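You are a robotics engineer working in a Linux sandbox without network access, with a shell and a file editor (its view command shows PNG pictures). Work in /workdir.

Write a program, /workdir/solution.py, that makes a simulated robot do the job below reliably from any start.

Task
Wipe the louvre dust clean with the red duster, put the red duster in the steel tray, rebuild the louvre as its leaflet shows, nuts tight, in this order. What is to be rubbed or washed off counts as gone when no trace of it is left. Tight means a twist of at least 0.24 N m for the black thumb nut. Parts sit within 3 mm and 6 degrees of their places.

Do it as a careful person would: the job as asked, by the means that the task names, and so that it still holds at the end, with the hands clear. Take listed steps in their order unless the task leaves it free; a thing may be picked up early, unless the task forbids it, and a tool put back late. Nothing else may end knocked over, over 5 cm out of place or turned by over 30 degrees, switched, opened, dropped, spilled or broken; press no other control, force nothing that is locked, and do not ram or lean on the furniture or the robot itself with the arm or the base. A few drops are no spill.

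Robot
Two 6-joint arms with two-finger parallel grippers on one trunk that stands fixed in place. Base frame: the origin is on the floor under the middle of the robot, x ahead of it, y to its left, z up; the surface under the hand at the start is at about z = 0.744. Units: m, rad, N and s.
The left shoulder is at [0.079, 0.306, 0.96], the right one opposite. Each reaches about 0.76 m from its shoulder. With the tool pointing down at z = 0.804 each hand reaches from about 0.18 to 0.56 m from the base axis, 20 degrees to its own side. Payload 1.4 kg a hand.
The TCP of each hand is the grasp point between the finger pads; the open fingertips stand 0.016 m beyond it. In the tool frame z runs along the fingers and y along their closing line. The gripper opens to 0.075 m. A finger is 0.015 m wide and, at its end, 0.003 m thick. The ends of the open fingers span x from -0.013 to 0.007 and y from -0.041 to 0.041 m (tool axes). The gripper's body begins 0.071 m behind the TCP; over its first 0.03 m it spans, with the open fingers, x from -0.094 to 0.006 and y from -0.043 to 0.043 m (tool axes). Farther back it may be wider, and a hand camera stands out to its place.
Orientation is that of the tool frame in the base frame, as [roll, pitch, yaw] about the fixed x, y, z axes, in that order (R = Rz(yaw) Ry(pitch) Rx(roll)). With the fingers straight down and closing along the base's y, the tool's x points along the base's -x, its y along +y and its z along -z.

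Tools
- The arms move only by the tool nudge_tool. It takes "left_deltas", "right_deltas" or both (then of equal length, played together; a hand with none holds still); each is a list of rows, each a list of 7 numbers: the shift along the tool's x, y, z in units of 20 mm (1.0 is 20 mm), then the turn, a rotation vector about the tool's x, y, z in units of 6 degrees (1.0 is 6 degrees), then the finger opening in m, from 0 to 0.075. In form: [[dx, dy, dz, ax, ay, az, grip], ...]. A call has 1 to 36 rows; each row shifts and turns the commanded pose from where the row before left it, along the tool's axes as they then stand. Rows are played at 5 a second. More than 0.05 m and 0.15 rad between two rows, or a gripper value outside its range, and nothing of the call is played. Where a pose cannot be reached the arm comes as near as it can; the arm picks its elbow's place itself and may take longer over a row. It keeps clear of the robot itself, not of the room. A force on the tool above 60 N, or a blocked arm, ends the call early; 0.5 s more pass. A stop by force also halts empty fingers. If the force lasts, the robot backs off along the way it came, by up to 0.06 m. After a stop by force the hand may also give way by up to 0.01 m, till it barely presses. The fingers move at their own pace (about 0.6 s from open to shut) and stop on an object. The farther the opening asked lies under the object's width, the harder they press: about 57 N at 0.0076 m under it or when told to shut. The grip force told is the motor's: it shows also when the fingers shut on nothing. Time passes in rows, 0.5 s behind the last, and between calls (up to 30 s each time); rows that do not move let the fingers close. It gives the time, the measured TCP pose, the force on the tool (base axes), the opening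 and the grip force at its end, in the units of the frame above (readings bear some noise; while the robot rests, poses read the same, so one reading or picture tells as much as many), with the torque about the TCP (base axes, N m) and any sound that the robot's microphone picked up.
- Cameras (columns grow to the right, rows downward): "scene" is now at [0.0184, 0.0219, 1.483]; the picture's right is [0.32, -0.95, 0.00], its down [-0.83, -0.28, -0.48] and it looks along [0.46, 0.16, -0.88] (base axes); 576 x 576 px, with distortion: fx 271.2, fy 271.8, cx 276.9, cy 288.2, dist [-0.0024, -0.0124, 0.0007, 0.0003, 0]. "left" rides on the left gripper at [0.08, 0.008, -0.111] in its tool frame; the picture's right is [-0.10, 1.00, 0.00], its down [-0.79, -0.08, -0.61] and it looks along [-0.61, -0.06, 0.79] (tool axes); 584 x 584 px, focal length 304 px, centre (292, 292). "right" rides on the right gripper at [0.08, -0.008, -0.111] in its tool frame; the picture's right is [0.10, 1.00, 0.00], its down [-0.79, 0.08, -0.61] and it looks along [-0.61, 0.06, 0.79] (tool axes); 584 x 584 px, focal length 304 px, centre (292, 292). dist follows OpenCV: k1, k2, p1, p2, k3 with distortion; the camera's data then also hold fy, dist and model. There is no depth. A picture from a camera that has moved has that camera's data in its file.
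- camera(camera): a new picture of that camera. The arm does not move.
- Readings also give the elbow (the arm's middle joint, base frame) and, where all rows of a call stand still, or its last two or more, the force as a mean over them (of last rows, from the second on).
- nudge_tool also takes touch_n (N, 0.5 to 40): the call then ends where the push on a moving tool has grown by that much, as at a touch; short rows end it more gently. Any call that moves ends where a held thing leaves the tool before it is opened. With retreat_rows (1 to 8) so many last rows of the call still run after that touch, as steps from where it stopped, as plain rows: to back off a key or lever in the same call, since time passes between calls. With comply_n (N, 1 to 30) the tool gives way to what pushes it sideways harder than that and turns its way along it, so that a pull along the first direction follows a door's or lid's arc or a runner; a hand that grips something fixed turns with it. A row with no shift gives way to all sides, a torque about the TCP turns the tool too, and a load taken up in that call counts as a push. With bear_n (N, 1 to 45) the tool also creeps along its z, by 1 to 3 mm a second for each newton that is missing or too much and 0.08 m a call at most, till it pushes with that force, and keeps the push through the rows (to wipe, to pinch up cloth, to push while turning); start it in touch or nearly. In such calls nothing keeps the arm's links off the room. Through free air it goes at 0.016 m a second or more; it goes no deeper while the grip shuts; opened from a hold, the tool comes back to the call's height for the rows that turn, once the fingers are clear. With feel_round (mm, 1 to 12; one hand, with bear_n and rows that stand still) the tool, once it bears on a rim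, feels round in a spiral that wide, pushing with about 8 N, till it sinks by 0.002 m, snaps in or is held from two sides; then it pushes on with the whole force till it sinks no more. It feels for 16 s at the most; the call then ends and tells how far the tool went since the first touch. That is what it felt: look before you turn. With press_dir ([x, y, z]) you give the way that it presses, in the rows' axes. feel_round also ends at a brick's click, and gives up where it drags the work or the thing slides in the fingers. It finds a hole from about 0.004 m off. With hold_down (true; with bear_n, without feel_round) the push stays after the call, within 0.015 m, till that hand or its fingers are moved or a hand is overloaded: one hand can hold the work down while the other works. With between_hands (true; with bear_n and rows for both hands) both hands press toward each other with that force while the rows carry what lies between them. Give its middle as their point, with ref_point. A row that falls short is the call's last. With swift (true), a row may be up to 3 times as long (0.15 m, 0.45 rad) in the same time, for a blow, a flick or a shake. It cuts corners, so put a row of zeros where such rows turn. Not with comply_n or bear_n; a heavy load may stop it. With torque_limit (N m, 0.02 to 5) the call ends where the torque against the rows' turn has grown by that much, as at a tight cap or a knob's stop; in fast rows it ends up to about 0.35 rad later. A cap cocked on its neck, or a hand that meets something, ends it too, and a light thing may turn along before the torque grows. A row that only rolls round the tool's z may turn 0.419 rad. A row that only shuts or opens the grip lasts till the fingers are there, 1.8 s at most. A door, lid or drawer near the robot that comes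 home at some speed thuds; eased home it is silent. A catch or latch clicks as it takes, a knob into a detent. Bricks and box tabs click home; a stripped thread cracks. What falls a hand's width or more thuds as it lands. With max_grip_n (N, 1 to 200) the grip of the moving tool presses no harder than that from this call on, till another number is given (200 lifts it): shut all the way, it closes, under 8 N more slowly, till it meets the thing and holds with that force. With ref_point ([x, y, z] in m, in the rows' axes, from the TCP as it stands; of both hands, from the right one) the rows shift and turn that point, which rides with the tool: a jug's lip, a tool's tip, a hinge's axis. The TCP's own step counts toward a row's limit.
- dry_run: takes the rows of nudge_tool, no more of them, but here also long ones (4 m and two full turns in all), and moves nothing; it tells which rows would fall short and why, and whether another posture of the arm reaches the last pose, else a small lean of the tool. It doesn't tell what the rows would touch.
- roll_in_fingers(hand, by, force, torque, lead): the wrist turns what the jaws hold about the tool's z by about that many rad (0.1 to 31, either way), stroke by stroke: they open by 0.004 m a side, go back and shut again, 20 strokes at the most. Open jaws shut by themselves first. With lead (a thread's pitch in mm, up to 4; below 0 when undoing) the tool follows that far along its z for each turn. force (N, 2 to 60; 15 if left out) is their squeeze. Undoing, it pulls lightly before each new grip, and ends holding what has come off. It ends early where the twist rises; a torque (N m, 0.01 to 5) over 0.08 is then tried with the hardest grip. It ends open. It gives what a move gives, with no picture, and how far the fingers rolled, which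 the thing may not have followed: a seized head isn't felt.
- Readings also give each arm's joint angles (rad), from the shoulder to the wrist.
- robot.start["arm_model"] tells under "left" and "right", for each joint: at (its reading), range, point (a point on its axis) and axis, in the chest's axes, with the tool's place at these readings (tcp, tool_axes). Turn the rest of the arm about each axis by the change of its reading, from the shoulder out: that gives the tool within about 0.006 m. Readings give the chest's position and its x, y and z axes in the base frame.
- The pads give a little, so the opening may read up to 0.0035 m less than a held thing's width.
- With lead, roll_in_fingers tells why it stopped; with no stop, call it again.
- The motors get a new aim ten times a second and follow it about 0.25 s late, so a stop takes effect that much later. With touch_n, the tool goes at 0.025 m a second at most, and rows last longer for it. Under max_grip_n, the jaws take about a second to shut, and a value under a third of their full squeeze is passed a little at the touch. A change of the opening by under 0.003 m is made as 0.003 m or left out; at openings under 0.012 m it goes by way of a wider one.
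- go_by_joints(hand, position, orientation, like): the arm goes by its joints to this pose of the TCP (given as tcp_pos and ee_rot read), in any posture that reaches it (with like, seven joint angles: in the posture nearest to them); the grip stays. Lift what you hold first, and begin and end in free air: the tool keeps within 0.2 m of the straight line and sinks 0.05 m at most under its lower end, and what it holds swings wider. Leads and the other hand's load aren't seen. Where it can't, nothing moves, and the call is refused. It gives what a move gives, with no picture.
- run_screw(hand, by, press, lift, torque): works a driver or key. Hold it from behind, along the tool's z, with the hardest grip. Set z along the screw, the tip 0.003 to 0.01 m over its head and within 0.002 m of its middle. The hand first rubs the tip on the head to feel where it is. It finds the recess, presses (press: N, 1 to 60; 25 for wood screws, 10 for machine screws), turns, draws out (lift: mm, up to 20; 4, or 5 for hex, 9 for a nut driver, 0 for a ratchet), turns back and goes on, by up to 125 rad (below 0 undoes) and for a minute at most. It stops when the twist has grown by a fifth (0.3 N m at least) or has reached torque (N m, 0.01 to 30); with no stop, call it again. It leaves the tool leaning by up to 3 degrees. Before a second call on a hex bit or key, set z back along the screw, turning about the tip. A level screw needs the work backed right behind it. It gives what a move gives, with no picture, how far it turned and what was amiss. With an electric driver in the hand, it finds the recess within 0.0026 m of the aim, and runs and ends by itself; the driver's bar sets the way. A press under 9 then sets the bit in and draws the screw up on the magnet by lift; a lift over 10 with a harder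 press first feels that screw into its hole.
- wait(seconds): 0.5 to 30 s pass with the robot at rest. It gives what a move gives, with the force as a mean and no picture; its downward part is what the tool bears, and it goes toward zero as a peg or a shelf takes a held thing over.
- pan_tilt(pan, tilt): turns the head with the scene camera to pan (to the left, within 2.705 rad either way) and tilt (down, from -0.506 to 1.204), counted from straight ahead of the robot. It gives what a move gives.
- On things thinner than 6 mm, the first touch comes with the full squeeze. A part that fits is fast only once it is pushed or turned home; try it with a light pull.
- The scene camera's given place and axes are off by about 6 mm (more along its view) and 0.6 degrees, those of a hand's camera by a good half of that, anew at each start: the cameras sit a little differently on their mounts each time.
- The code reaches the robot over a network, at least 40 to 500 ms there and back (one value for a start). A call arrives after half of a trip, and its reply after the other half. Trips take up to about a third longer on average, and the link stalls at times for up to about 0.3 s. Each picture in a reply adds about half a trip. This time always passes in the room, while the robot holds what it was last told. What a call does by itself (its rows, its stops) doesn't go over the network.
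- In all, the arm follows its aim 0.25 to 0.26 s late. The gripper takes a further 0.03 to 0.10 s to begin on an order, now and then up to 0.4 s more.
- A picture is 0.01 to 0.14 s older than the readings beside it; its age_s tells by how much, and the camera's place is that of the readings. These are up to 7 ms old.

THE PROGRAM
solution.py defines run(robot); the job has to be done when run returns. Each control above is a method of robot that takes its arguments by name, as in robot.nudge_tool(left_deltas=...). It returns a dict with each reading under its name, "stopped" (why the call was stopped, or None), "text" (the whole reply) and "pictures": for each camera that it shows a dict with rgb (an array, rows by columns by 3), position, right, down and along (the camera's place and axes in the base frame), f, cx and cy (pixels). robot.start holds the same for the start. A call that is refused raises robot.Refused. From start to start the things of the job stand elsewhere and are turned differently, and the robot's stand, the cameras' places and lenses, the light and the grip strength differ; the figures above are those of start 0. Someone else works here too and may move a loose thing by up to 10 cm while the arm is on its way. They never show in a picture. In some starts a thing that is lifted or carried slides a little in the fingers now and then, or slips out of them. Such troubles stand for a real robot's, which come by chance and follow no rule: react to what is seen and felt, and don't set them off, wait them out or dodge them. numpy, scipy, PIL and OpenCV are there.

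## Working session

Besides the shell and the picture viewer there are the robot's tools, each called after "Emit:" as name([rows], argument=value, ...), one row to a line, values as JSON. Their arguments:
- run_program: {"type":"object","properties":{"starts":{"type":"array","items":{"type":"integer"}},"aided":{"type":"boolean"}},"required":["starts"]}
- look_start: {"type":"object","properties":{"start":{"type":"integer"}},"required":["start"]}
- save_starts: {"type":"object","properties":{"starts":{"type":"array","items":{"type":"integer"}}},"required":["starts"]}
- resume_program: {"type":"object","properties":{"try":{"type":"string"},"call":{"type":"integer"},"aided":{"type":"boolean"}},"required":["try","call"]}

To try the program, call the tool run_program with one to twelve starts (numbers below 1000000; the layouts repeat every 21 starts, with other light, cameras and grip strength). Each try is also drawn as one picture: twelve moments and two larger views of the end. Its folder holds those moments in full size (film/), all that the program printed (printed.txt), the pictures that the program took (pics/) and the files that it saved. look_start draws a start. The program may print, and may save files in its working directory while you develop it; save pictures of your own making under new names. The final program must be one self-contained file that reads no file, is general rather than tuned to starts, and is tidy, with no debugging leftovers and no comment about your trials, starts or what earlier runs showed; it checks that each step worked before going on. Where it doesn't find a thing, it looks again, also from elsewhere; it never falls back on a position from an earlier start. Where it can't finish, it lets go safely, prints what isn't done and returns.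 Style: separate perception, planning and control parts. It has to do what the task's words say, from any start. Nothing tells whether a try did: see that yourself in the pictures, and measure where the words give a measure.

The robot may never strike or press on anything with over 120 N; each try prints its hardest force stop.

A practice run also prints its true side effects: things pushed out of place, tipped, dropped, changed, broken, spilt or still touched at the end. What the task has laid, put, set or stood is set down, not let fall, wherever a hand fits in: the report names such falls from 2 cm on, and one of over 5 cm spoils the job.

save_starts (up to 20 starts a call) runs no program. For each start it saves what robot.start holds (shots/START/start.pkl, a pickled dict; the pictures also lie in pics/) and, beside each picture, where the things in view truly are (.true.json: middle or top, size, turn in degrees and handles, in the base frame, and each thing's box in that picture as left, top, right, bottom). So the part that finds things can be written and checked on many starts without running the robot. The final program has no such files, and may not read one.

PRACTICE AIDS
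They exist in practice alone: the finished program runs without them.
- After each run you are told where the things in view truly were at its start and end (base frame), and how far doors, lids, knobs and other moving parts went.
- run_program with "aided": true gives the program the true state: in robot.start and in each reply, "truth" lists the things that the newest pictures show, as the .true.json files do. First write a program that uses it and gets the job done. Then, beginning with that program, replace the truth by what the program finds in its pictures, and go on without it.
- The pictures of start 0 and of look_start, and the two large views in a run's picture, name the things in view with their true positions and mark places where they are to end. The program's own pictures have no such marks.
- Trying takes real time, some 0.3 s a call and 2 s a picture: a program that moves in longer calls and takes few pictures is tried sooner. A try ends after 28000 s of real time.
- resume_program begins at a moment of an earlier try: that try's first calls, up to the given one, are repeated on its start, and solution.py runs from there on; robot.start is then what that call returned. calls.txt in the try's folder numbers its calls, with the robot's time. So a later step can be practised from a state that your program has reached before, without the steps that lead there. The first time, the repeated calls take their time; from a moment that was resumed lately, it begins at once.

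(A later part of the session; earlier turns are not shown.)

View /workdir/v/scene.png

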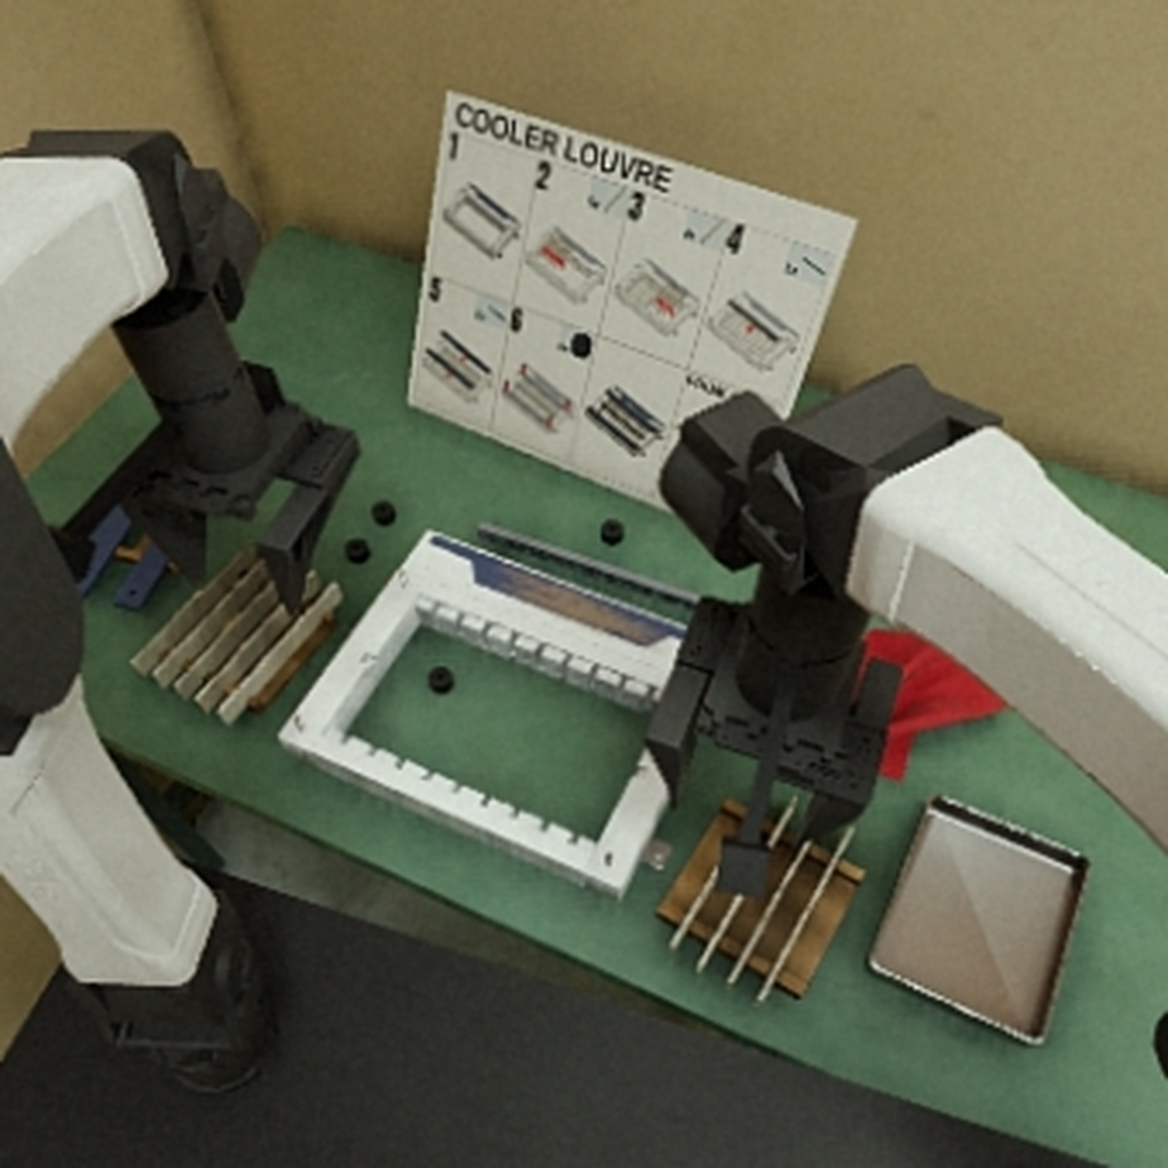

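View /workdir/v/left.png

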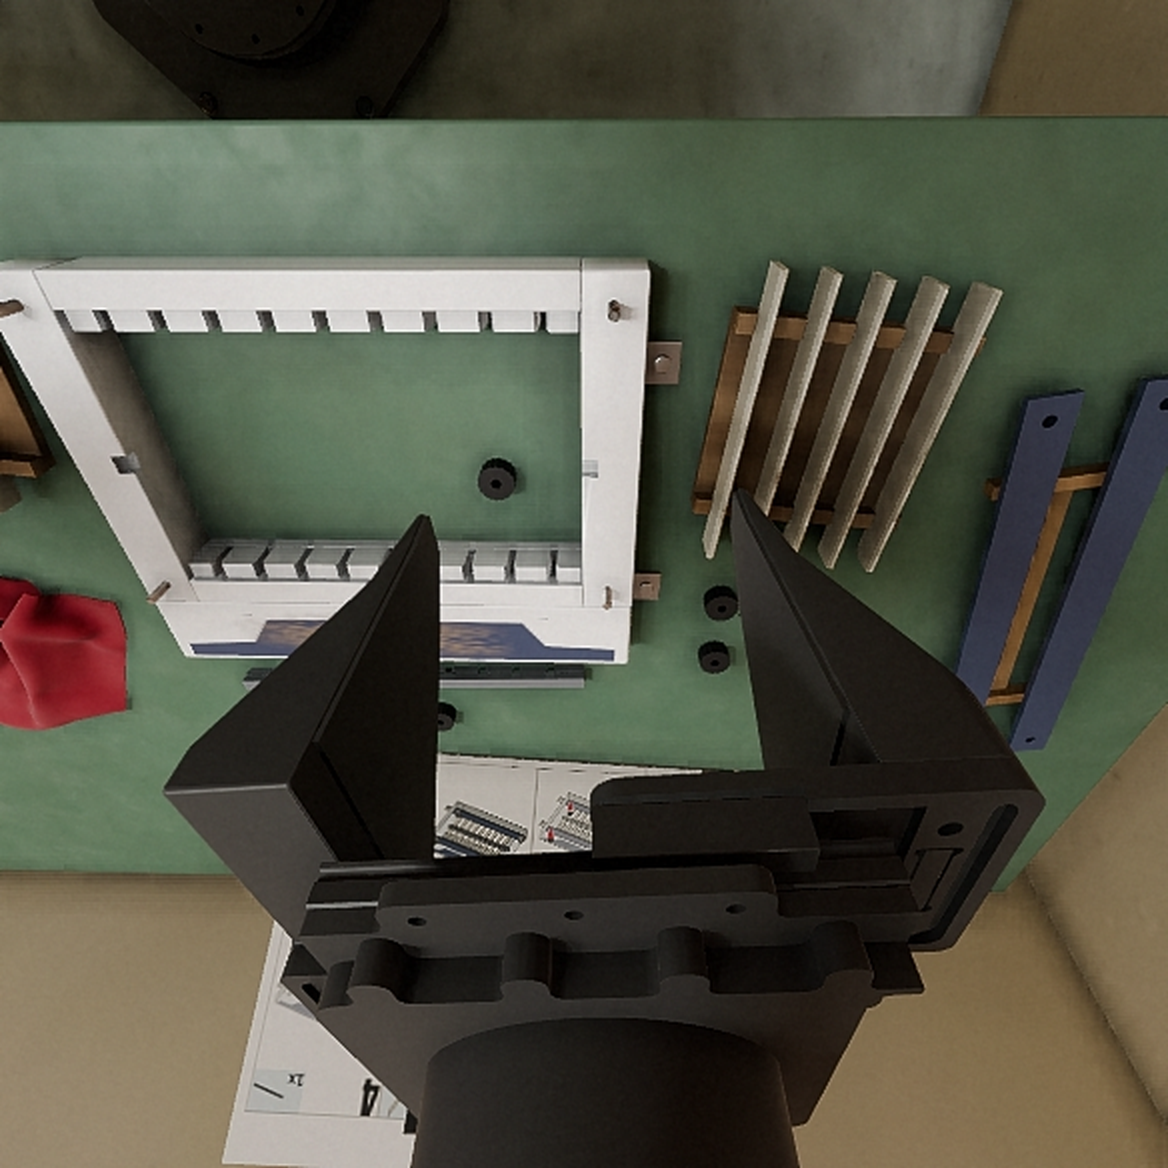

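```bash
cd /workdir; mkdir -p dev; cat > dev/base0.py <<'E'
import time, json, pickle
import numpy as np, cv2
from scipy.spatial.transform import Rotation as Rot
def rpy(r): return Rot.from_euler('xyz', r).as_matrix()
def Rz(a): return Rot.from_rotvec([0,0,a]).as_matrix()
def Ry(a): return Rot.from_rotvec([0,a,0]).as_matrix()
def Rx(a): return Rot.from_rotvec([a,0,0]).as_matrix()
DOWN=np.diag([-1.,1,-1])
D=np.radians
class B:
    def __init__(s,robot):
        s.r=robot; s.last=robot.start; s.n=0
        s.cmd={h:s.pose(h) for h in ('left','right')}
        s.grip={h:0.075 for h in ('left','right')}
    def pose(s,h): return np.array(s.last[h+'_tcp_pos']), rpy(s.last[h+'_ee_rot'])
    def rows(s,p0,R0,p1,R1,g,step=0.04,astep=0.14):
        rv=Rot.from_matrix(R0.T@R1).as_rotvec()
        n=int(max(1,np.ceil(np.linalg.norm(p1-p0)/step),np.ceil(np.linalg.norm(rv)/astep)))
        out=[];R=R0
        for i in range(n):
            out.append([*(R.T@(p1-p0)/n/0.02),*(rv/n/D(6)),g]); R=R@Rot.from_rotvec(rv/n).as_matrix()
        return [[float(v) for v in r] for r in out]
    def move(s,h,p,R,g=None,frm='cmd',**kw):
        if g is not None: s.grip[h]=g
        p=np.array(p,float)
        p0,R0=s.cmd[h] if frm=='cmd' else s.pose(h)
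        rows=s.rows(p0,R0,p,R,s.grip[h],kw.pop('step',0.04))
        t=time.time()
        s.last=s.r.nudge_tool(**{h+'_deltas':rows},**kw)
        s.cmd[h]=(p,R)
        q,Q=s.pose(h)
        print(h,len(rows),'t',s.last['t'],'err',np.round((q-p)*1000,1),np.round(np.degrees(Rot.from_matrix(Q@R.T).as_rotvec()),1),'F',s.last[h+'_wrist_force'],s.last['stopped'],list(s.last.get('pictures',{})),'real',round(time.time()-t,2))
        return s.last
    def snap(s,c,name=None):
        t=time.time()
        r=s.r.camera(camera=c); s.n+=1
        pickle.dump(r,open(f'snap{s.n:02d}_{name or c}.pkl','wb'))
        print('snap',s.n,round(time.time()-t,2))
        return r
E
cat > dev/e1.py <<'E'
def run(robot):
    b=B(robot)
    print([m for m in dir(robot) if not m.startswith('_')])
    r=b.move('right',[0.27,-0.2,1.0],DOWN); print(r['text'])
    r=b.move('left',[0.45,0.27,1.0],Rz(D(-7))@Ry(D(-45))@DOWN)
    r=b.snap('left'); print(r['text'])
    b.move('left',[0.56,0.30,0.93],Rz(D(-7))@Ry(D(-60))@DOWN); b.snap('left')
    b.move('left',[0.56,0.16,0.93],Rz(D(-7))@Ry(D(-60))@DOWN); b.snap('left')
    b.move('left',[0.60,0.30,0.85],Rz(D(-7))@Ry(D(-60))@DOWN); b.snap('left')
    b.move('left',[0.60,0.20,0.85],Rz(D(-7))@Ry(D(-60))@DOWN); b.snap('left')
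    b.move('left',[0.60,0.10,0.85],Rz(D(-7))@Ry(D(-60))@DOWN); b.snap('left')
    b.move('left',[0.45,0.23,0.90],Rz(D(-7))@DOWN); b.snap('left')
    b.move('left',[0.52,0.23,0.87],Rz(D(-7))@DOWN); b.snap('left')
    b.move('left',[0.42,0.33,0.83],Rz(D(-7))@DOWN); b.snap('left')
    b.move('left',[0.52,0.33,0.83],Rz(D(-7))@DOWN); b.snap('left')
    b.move('left',[0.63,0.25,0.83],Rz(D(-7))@Ry(D(-30))@DOWN); b.snap('left')
    b.move('left',[0.42,0.23,0.85],Rz(D(-7))@DOWN)
    b.move('left',[0.42,0.23,0.84],Rz(D(-97))@DOWN); b.snap('left')
    b.move('left',[0.42,0.40,0.85],Rz(D(-7))@DOWN)
    b.move('left',[0.42,0.50,0.82],Rz(D(-12))@DOWN); b.snap('left')
    b.move('left',[0.42,0.50,0.85],Rz(D(80))@DOWN); b.snap('left')
    b.move('left',[0.48,0.66,0.85],Rz(D(4))@Ry(D(-20))@DOWN); b.snap('left')
    b.move('left',[0.1,0.6,1.0],Rz(D(60))@DOWN)
    b.move('right',[0.1,-0.6,1.0],Rz(D(-60))@DOWN)
    b.snap('scene')
    print(robot.dry_run(left_deltas=[[0,0,1,0,0,0,0.07],[-40,0,0,0,0,0,0.07]]))
E
cat dev/base0.py dev/e1.py > solution.py
```

```text
(no output)
```

Emit:
run_program(starts=[0], aided=true)

```text
start 0: the program ran to its end; ended at 40 s after 37 calls; force stops 0; side effects: none; picture: runs/003_start0/film.png
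truly, at the start (base frame, m): red duster middle [0.542, -0.106, 0.755], its own corners [[0.494, 0.003, 0.748], [0.482, -0.106, 0.744], [0.627, -0.159, 0.745], [0.552, -0.115, 0.749]], 45% lying open; louvre dust middle [0.522, 0.227, 0.78], turned -97.0 degrees; steel tray top [0.347, -0.193, 0.748], turned -98.0 degrees; washed vane middle [0.418, 0.567, 0.765], turned -102.0 degrees; washed vane middle [0.413, 0.541, 0.765], turned -102.0 degrees; washed vane middle [0.408, 0.516, 0.765], turned -102.0 degrees; washed vane middle [0.402, 0.49, 0.765], turned -102.0 degrees; washed vane middle [0.397, 0.465, 0.765], turned -102.0 degrees; washed vane middle [0.319, 0.019, 0.765], turned -104.0 degrees; washed vane middle [0.313, -0.006, 0.765], turned -104.0 degrees; washed vane middle [0.307, -0.032, 0.765], turned -104.0 degrees; washed vane middle [0.3, -0.057, 0.765], turned -104.0 degrees; tie bar middle [0.592, 0.211, 0.752], turned -95.0 degrees; trim strip middle [0.558, 0.709, 0.759], turned 4.0 degrees; trim strip middle [0.562, 0.649, 0.759], turned 4.0 degrees; black thumb nut middle [0.422, 0.317, 0.75], turned 9.0 degrees
truly, at the end (base frame, m): red duster middle [0.542, -0.106, 0.755], its own corners [[0.494, 0.003, 0.748], [0.482, -0.106, 0.744], [0.627, -0.159, 0.745], [0.552, -0.115, 0.749]], 45% lying open; louvre dust middle [0.522, 0.227, 0.78], turned -97.0 degrees; steel tray top [0.347, -0.193, 0.748], turned -98.0 degrees; washed vane middle [0.418, 0.567, 0.765], turned -102.0 degrees; washed vane middle [0.413, 0.541, 0.765], turned -102.0 degrees; washed vane middle [0.408, 0.516, 0.765], turned -102.0 degrees; washed vane middle [0.402, 0.49, 0.765], turned -102.0 degrees; washed vane middle [0.397, 0.465, 0.765], turned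 -102.0 degrees; washed vane middle [0.319, 0.019, 0.765], turned -104.0 degrees; washed vane middle [0.313, -0.006, 0.765], turned -104.0 degrees; washed vane middle [0.307, -0.032, 0.765], turned -104.0 degrees; washed vane middle [0.3, -0.057, 0.765], turned -104.0 degrees; tie bar middle [0.592, 0.211, 0.752], turned -95.0 degrees; trim strip middle [0.558, 0.709, 0.759], turned 4.0 degrees; trim strip middle [0.562, 0.649, 0.759], turned 4.0 degrees; black thumb nut middle [0.422, 0.317, 0.75], turned 9.0 degrees
 rad; no clear posture reaches the last pose from here)', 'truth': [{'name': 'red duster', 'centre': [0.542, -0.106, 0.755], 'corners': [[0.579, -0.214, 0.745], [0.612, -0.061, 0.749], [0.494, 0.003, 0.748], [0.455, -0.113, 0.745]], 'top_z': 0.779, 'own_corners': [[0.494, 0.003, 0.748], [0.482, -0.106, 0.744], [0.627, -0.159, 0.745], [0.552, -0.115, 0.749]], 'lies_open': 0.45}, {'name': 'louvre dust', 'centre': [0.522, 0.227, 0.78], 'size': [0.22, 0.04, 0.001], 'yaw': -97.0, 'tilt': 0, 'foot_top_z': [0.78, 0.781]}, {'name': 'steel tray', 'top': [0.347, -0.193, 0.748], 'size': [0.128, 0.158], 'yaw': -98.0}, {'name': 'washed vane', 'centre': [0.418, 0.567, 0.765], 'size': [0.004, 0.168, 0.026], 'yaw': -102.0, 'tilt': 0, 'foot_top_z': [0.752, 0.777]}, {'name': 'washed vane', 'centre': [0.413, 0.541, 0.765], 'size': [0.004, 0.168, 0.026], 'yaw': -102.0, 'tilt': 0, 'foot_top_z': [0.752, 0.777]}, {'name': 'washed vane', 'centre': [0.408, 0.516, 0.765], 'size': [0.004, 0.168, 0.026], 'yaw': -102.0, 'tilt': 0, 'foot_top_z': [0.752, 0.777]}, {'name': 'washed vane', 'centre': [0.402, 0.49, 0.765], 'size': [0.004, 0.168, 0.026], 'yaw': -102.0, 'tilt': 0, 'foot_top_z': [0.752, 0.777]}, {'name': 'washed vane', 'centre': [0.397, 0.465, 0.765], 'size': [0.004, 0.168, 0.026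], 'yaw': -102.0, 'tilt': 0, 'foot_top_z': [0.752, 0.777]}, {'name': 'washed vane', 'centre': [0.319, 0.019, 0.765], 'size': [0.004, 0.168, 0.026], 'yaw': -104.0, 'tilt': 0, 'foot_top_z': [0.752, 0.777]}, {'name': 'washed vane', 'centre': [0.313, -0.006, 0.765], 'size': [0.004, 0.168, 0.026], 'yaw': -104.0, 'tilt': 0, 'foot_top_z': [0.752, 0.777]}, {'name': 'washed vane', 'centre': [0.307, -0.032, 0.765], 'size': [0.004, 0.168, 0.026], 'yaw': -104.0, 'tilt': 0, 'foot_top_z': [0.752, 0.777]}, {'name': 'washed vane', 'centre': [0.3, -0.057, 0.765], 'size': [0.004, 0.168, 0.026], 'yaw': -104.0, 'tilt': 0, 'foot_top_z': [0.752, 0.777]}, {'name': 'tie bar', 'centre': [0.592, 0.211, 0.752], 'size': [0.28, 0.01, 0.016], 'yaw': -95.0, 'tilt': 0, 'foot_top_z': [0.744, 0.76]}, {'name': 'trim strip', 'centre': [0.558, 0.709, 0.759], 'size': [0.326, 0.029, 0.006], 'yaw': 4.0, 'tilt': 0, 'foot_top_z': [0.756, 0.762]}, {'name': 'trim strip', 'centre': [0.562, 0.649, 0.759], 'size': [0.326, 0.029, 0.006], 'yaw': 4.0, 'tilt': 0, 'foot_top_z': [0.756, 0.762]}, {'name': 'black thumb nut', 'centre': [0.422, 0.317, 0.75], 'size': [0.024, 0.024, 0.013], 'yaw': 9.0, 'tilt': 0, 'foot_top_z': [0.744, 0.757]}], 'pictures': {}}
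```

```bash
cd /workdir/runs/003_start0; ls . pics film; cut -c1-260 printed.txt | head -90; head -5 calls.txt | cut -c1-300
```

```text
.:
calls.txt
film
film.png
pics
printed.txt
snap01_left.pkl
snap02_left.pkl
snap03_left.pkl
snap04_left.pkl
snap05_left.pkl
snap06_left.pkl
snap07_left.pkl
snap08_left.pkl
snap09_left.pkl
snap10_left.pkl
snap11_left.pkl
snap12_left.pkl
snap13_left.pkl
snap14_left.pkl
snap15_left.pkl
snap16_scene.pkl
solution.py

film:
00_0s.png
01_5s.png
02_5s.png
03_11s.png
04_17s.png
05_24s.png
06_24s.png
07_31s.png
08_37s.png
09_40s.png
10_40s.png
11_40s.png

pics:
000_left.json
000_left.png
000_right.json
000_right.png
000_scene.json
000_scene.png
003_left.json
003_left.png
006_left.json
006_left.png
008_left.json
008_left.png
010_left.json
010_left.png
012_left.json
012_left.png
015_left.json
015_left.png
017_left.json
017_left.png
019_left.json
019_left.png
021_left.json
021_left.png
024_left.json
024_left.png
026_left.json
026_left.png
030_left.json
030_left.png
033_left.json
033_left.png
036_left.json
036_left.png
038_left.json
038_left.png
042_scene.json
042_scene.png
['Refused', 'start']
right 6 t 1.8 err [-0.2  0.3 -0.7] [-0.1 -0.3 -0. ] F [1.9, 1.8, 1.1] None [] real 1.05
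t: 1.8
left_tcp_pos: [0.3267, 0.3911, 0.9815]
left_ee_rot: [3.133, 0.002, 3.129]
left_wrist_force: [0.1, -0.4, 0.6]
left_moment: [-0.01, -0.04, -0.03]
left_gripper_width: 0.0749
left_gripper_force: 0.0
left_joint angles: [-0.279, 0.192, 0.0, 1.607, 1.337, 1.578, -0.291]
left_elbow: [0.128, 0.3188, 1.2188]
right_tcp_pos: [0.2698, -0.1997, 0.9993]
right_ee_rot: [-3.14, 0.005, -3.142]
right_wrist_force: [1.9, 1.8, 1.1]
right_moment: [-0.01, 0.02, -0.03]
right_gripper_width: 0.0749
right_gripper_force: 0.1
right_joint angles: [0.377, 0.0, 0.0, 1.747, 1.389, 1.573, 0.379]
right_elbow: [0.079, -0.293, 1.2239]
right joints allow a turn about the tool's z of: [1.745, -2.618]
chest position: [0.0001, 0.0, 0.9601]
chest axes: [[1.0, 0.0, 0.0], [0.0, 1.0, 0.0], [0.0, 0.0, 1.0]]
head pan, tilt: [0.328, 1.068]
left 6 t 3.6 err [-2.3  0.  -1.5] [-0.2  0.9 -0.1] F [1.9, 0.5, 1.9] None [] real 1.1
snap 1 0.55
taken
left 4 t 5.0 err [-4.9 -2.  -1. ] [-0.1  0.8  0.3] F [-4.0, 0.8, 0.3] None [] real 0.87
snap 2 0.64
left 4 t 6.5 err [-3.5  0.6 -0.2] [-0.2 -0.4 -0.4] F [-3.7, 2.3, -0.8] None [] real 0.93
snap 3 0.46
left 5 t 8.2 err [-3.1 -0.2  0.3] [-0.3  0.6  0.3] F [-1.9, -0.7, 0.8] None [] real 1.08
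snap 4 0.55
left 3 t 9.5 err [0.8 0.7 5.2] [-0.2 -0.7 -0.4] F [-2.9, 1.1, 1.3] None [] real 0.81
snap 5 0.49
left 3 t 10.8 err [0.4 0.8 5.9] [-0.4 -0.7 -0.4] F [-2.4, 2.5, 1.5] None [] real 0.8
snap 6 0.65
left 8 t 13.1 err [-0.8 -1.2  1.1] [ 0.3 -0.6  0.3] F [0.4, 0.0, -0.4] None [] real 1.49
snap 7 0.52
left 2 t 14.2 err [-1.3 -0.2  0.8] [ 0.3 -0.6  0.3] F [-6.5, 0.5, -0.4] None [] real 0.74
snap 8 0.45
left 4 t 15.6 err [-2.7  3.  -1.9] [0.4 0.5 0.3] F [4.3, 0.6, -0.8] None [] real 0.99
snap 9 0.47
left 3 t 16.9 err [0.3 3.7 4.1] [ 0.6 -0.9  0.1] F [-8.4, 0.5, -0.2] None [] real 0.8
snap 10 0.72
left 4 t 18.5 err [-1.7  0.6 -4.8] [ 0.1  0.6 -0.1] F [5.9, -0.6, -0.3] None [] real 0.99
snap 11 0.46
left 6 t 20.4 err [ 0.2  1.8 -3.5] [-0.2  0.  -0.4] F [5.1, -0.1, 0.8] None [] real 1.14
left 12 t 23.6 err [-1.9  1.4 -3.1] [0.2 0.7 0.5] F [-0.9, 0.3, -0.7] None [] real 1.87
snap 12 0.77
left 12 t 26.6 err [-0.6 -1.4  0.9] [ 0.1 -0.5 -0.4] F [-3.5, -1.4, -0.7] None [] real 1.77
left 3 t 27.8 err [ 1.8 -0.4  4.1] [ 0.4 -0.5  0.3] F [-5.1, -2.1, -0.1] None [] real 0.7
snap 13 0.47
left 12 t 30.9 err [ 0.5 -0.7 -4.4] [-0.4  0.5 -0.8] F [2.9, 2.3, -0.4] None [] real 1.8
snap 14 0.64
left 10 t 34.2 err [ 1.4 -0.4  3.4] [ 0.6 -0.5  0. ] F [1.4, 0.5, -1.0] None [] real 1.77
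snap 15 0.46
left 11 t 37.0 err [ 2.7  1.3 -4.7] [-0.8 -0.3 -0.3] F [0.0, 3.2, 0.8] None [] real 1.83
right 11 t 39.8 err [ 1.2  0.  -0.2] [-0.5 -0.   0.8] F [0.1, 5.5, -1.8] None [] real 2.0
snap 16 0.7
{'stopped': None, 'text': 'left hand would fall short: row 2 (row 2: joint 4 at its end (1 is at the shoulder); short by 0.709 m and 0.0 rad; no clear posture reaches the last pose from here)', 'left hand would fall short': 'row 2 (row 2: joint 4 at its end (1
1 1.8 s nudge_tool
2 3.6 s nudge_tool
3 3.6 s camera
4 5.0 s nudge_tool
5 5.1 s camera
```

```bash
cd /workdir; cat > dev/mont.py <<'E'
import sys
from PIL import Image
# usage: mont.py out cols scale rot files[:x0,y0,x1,y1]...
out,cols,sc,rot=sys.argv[1],int(sys.argv[2]),float(sys.argv[3]),int(sys.argv[4])
ims=[]
for a in sys.argv[5:]:
    f,*c=a.split(':'); im=Image.open(f).convert('RGB')
    if c: im=im.crop(tuple(int(v) for v in c[0].split(',')))
    im=im.resize((int(im.width*sc),int(im.height*sc)),Image.BICUBIC).rotate(rot,expand=True); ims.append(im)
w=max(i.width for i in ims);h=max(i.height for i in ims)
M=Image.new('RGB',(w*cols,h*((len(ims)+cols-1)//cols)))
for k,i in enumerate(ims): M.paste(i,(k%cols*w,k//cols*h))
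M.save(out)
E
P=runs/003_start0/pics; python3 dev/mont.py v/a.png 3 1 180 $P/003_left.png $P/006_left.png $P/008_left.png $P/010_left.png $P/012_left.png $P/015_left.png
```

```text
(no output)
```

View /workdir/v/a.png

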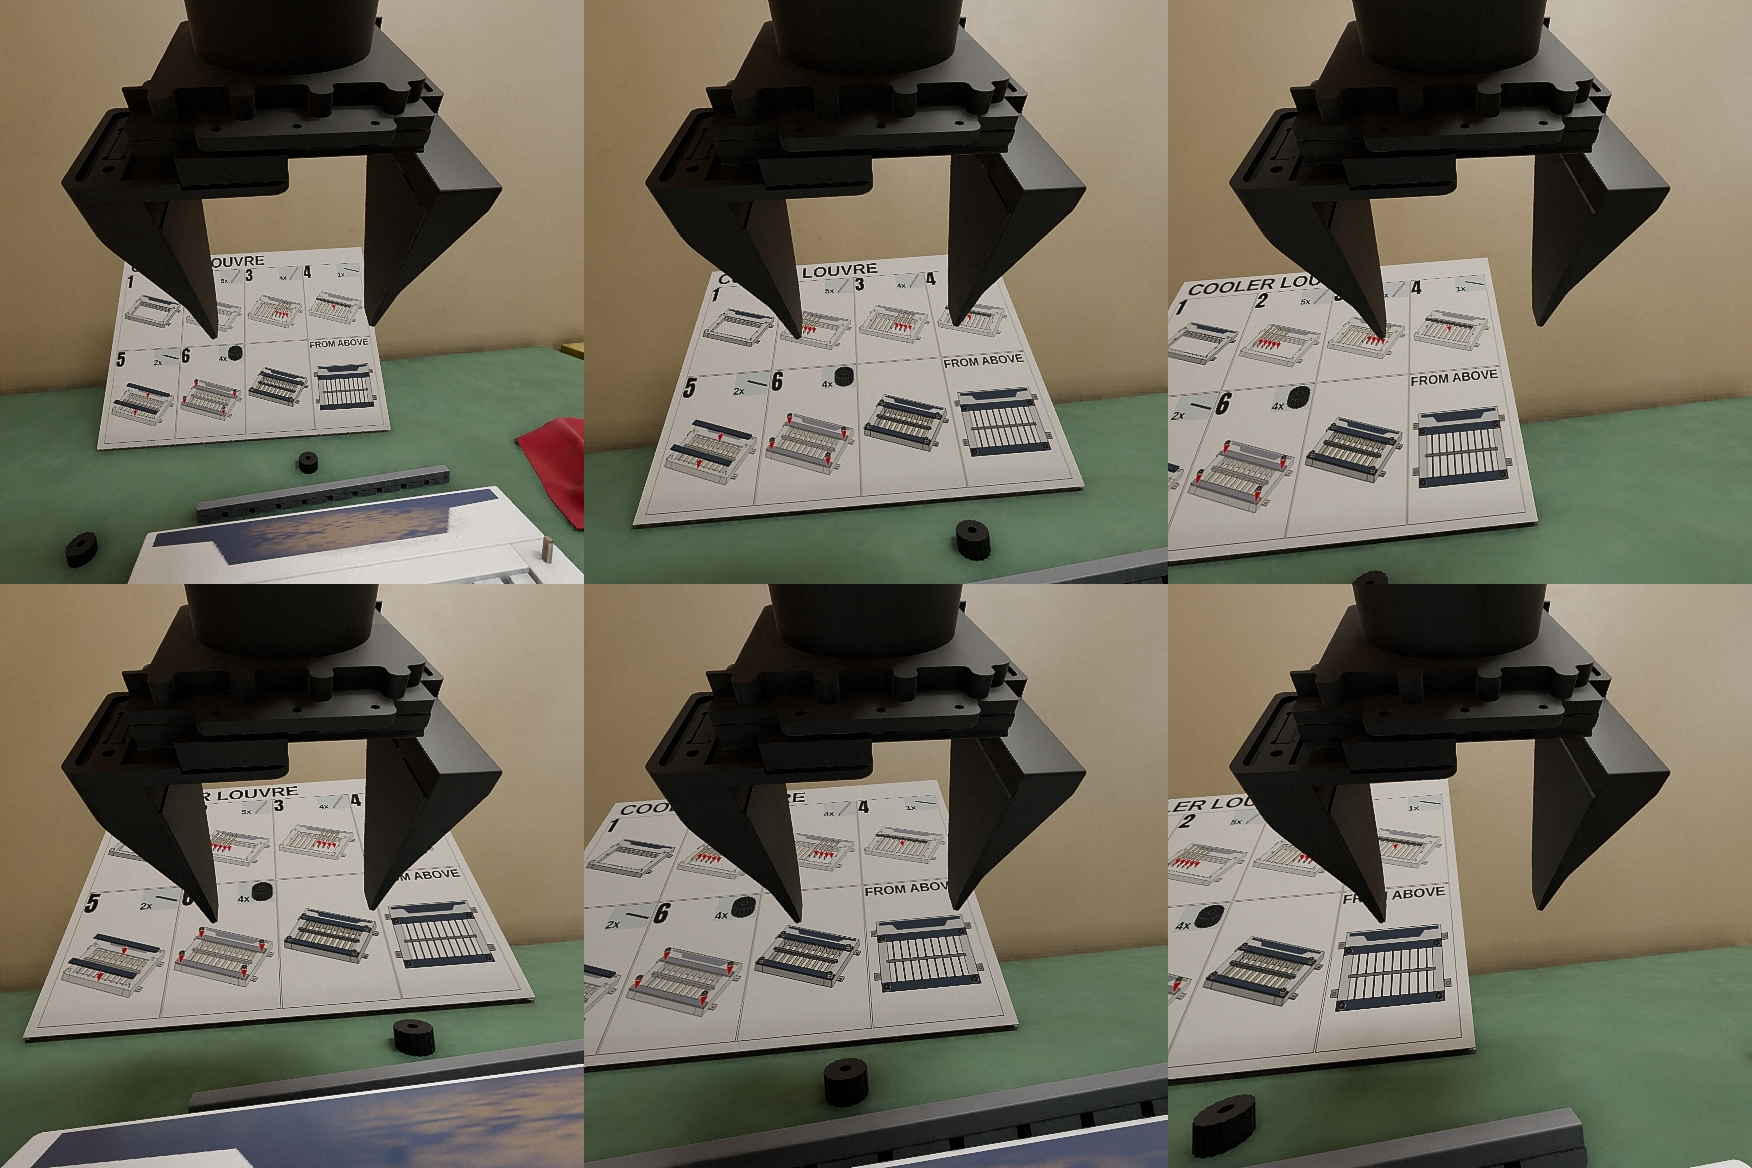

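```bash
cd /workdir; P=runs/003_start0/pics; python3 dev/mont.py v/a.png 3 1 180 $P/017_left.png $P/019_left.png $P/021_left.png $P/024_left.png $P/026_left.png $P/030_left.png;  python3 dev/mont.py v/b.png 3 1 180 $P/033_left.png $P/036_left.png $P/038_left.png; python3 dev/mont.py v/c.png 1 3.5 180 $P/012_left.png:140,130,560,340 
```

```text
(no output)
```

View /workdir/v/a.png

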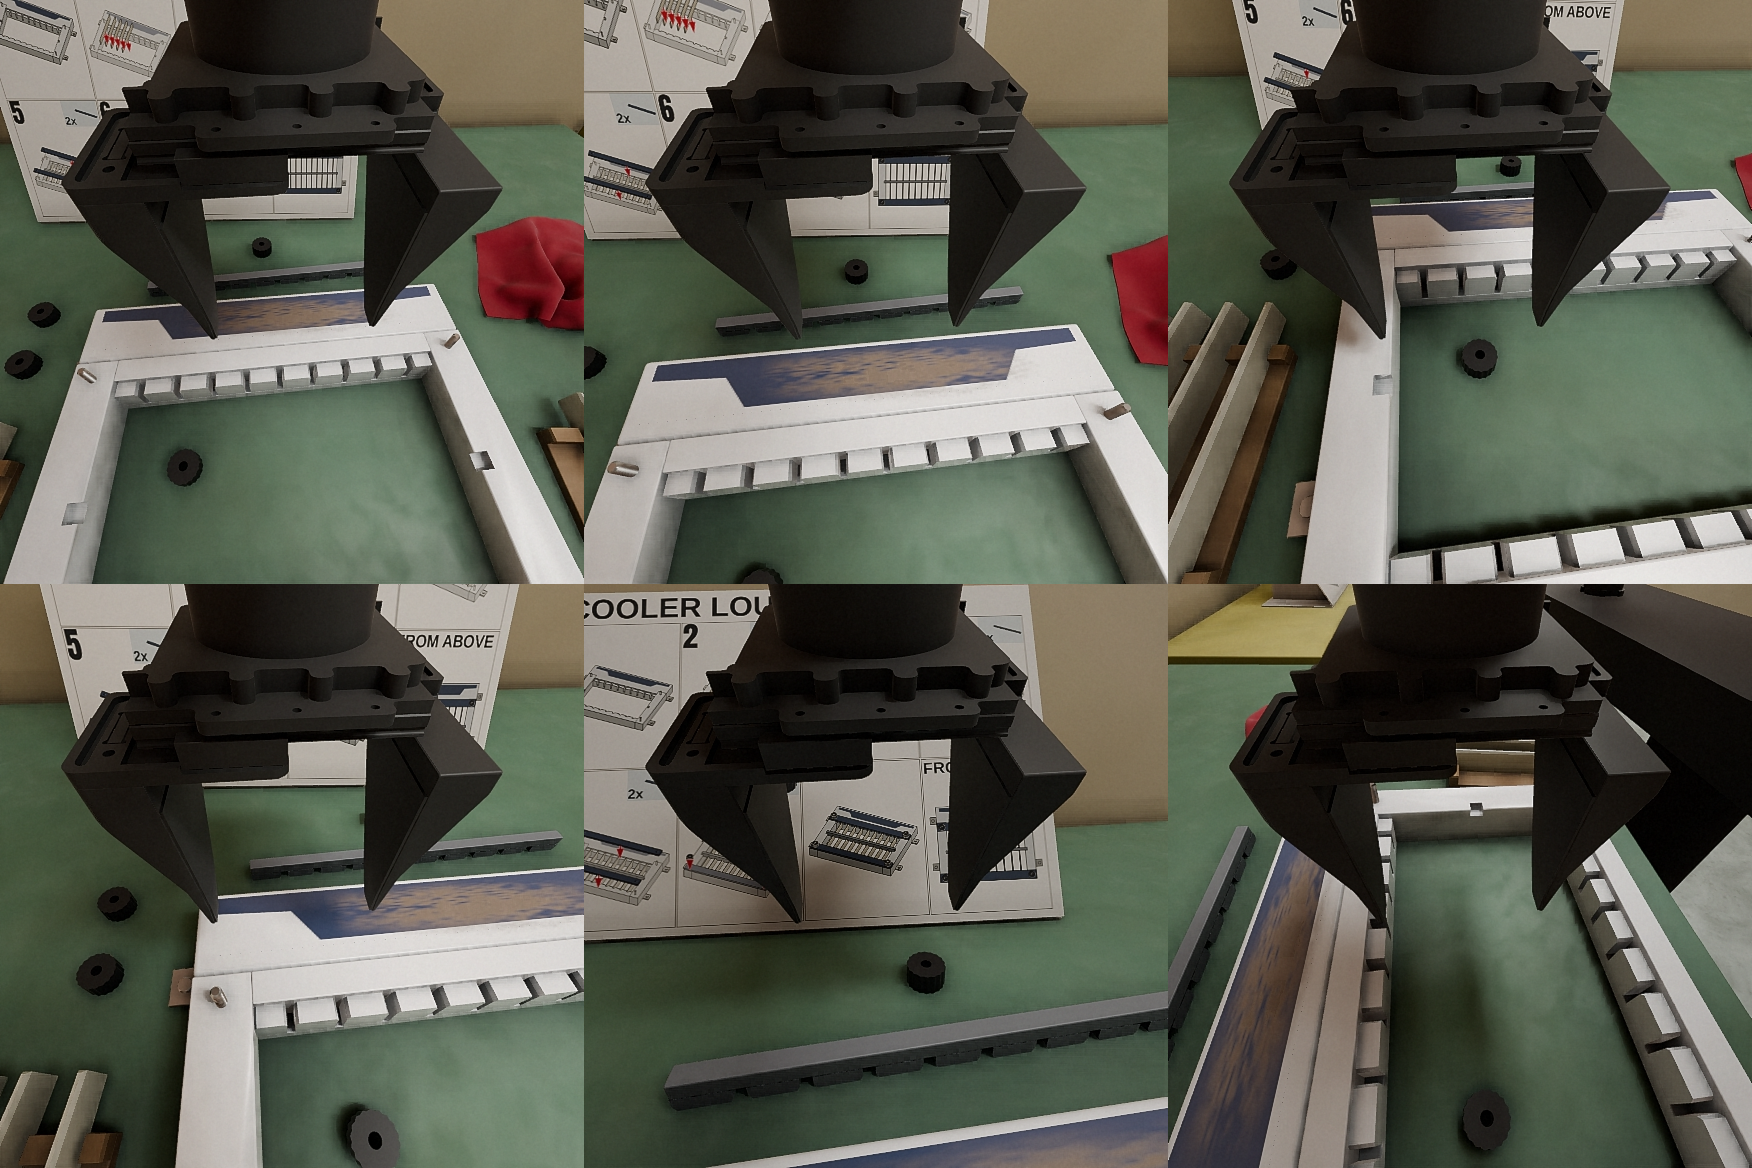

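View /workdir/v/b.png

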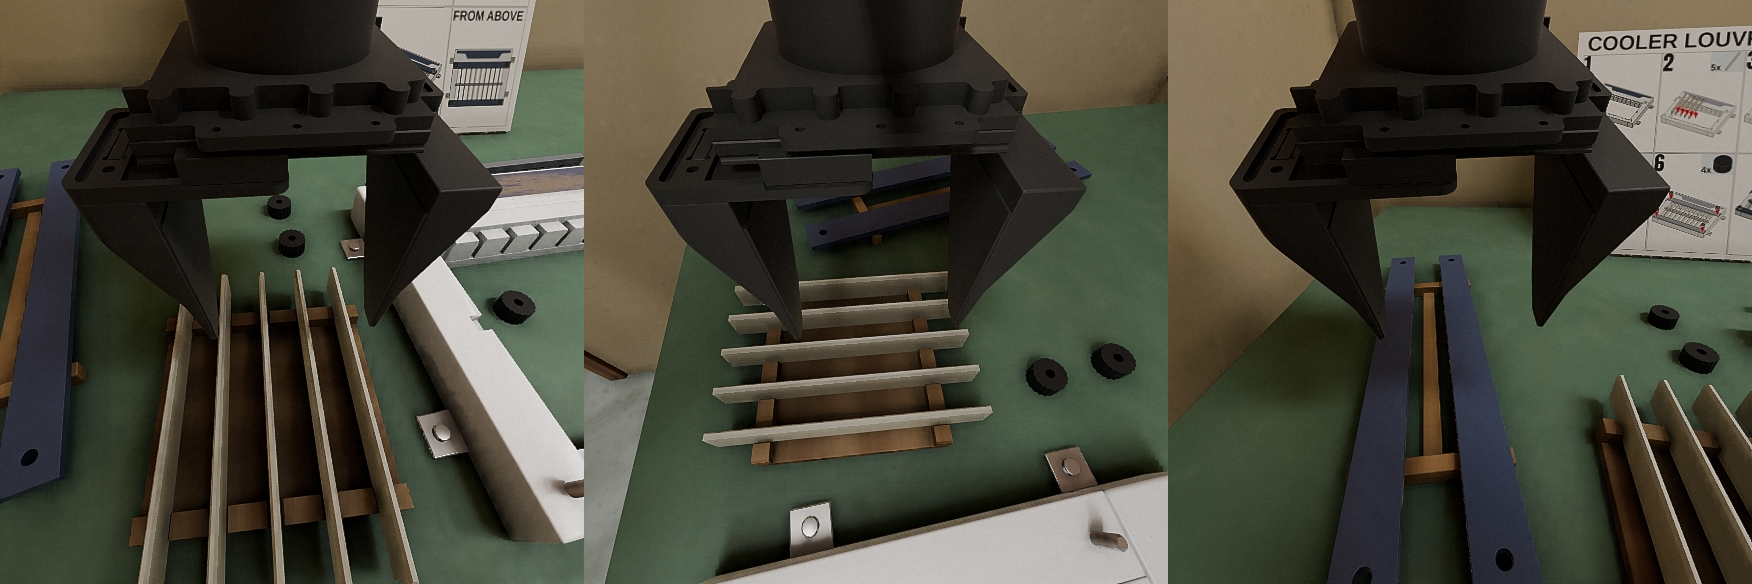

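View /workdir/v/c.png

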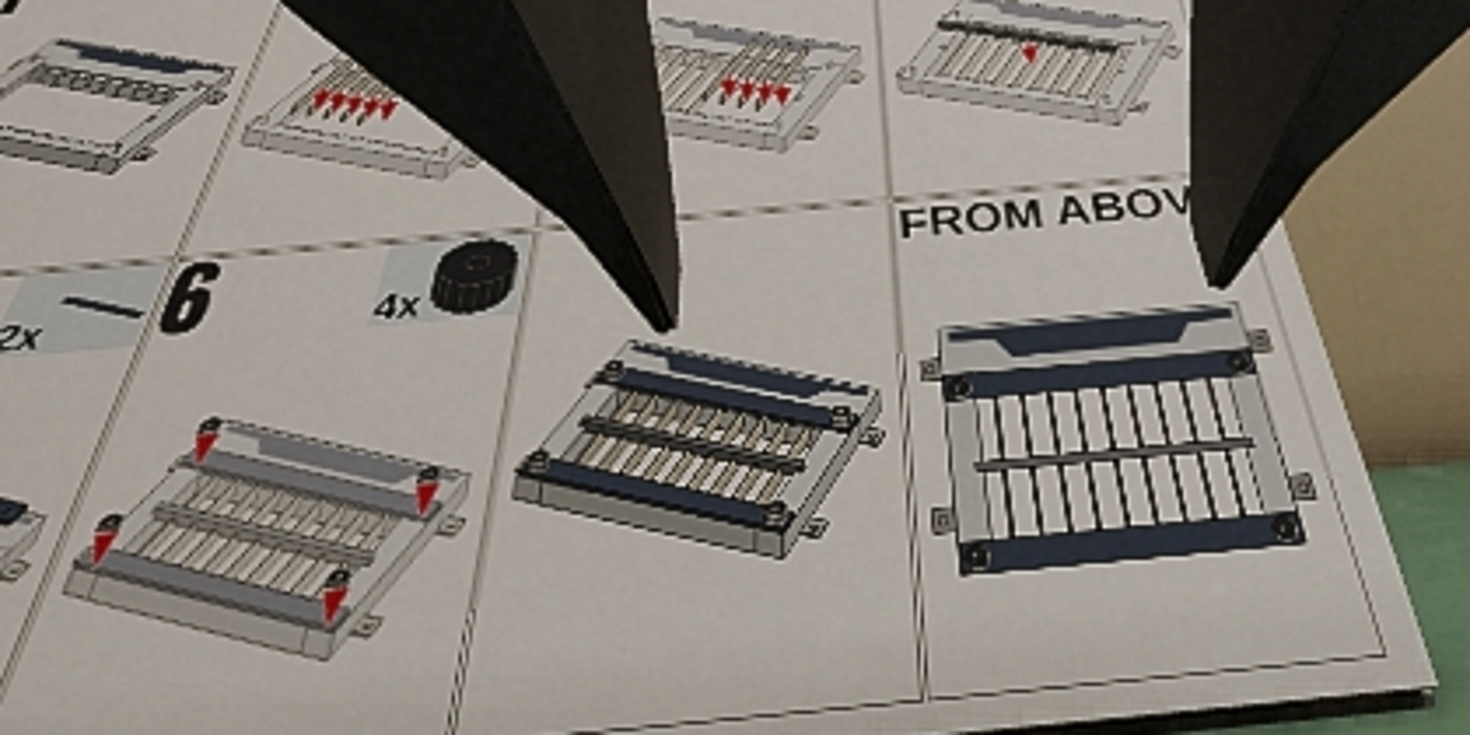

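```bash
cd /workdir; python3 dev/mont.py v/a.png 5 0.9 0 $(for i in $(seq 0 19); do echo shots/$i/pics/000_scene.png:80,80,520,420; done)
```

```text
(no output)
```

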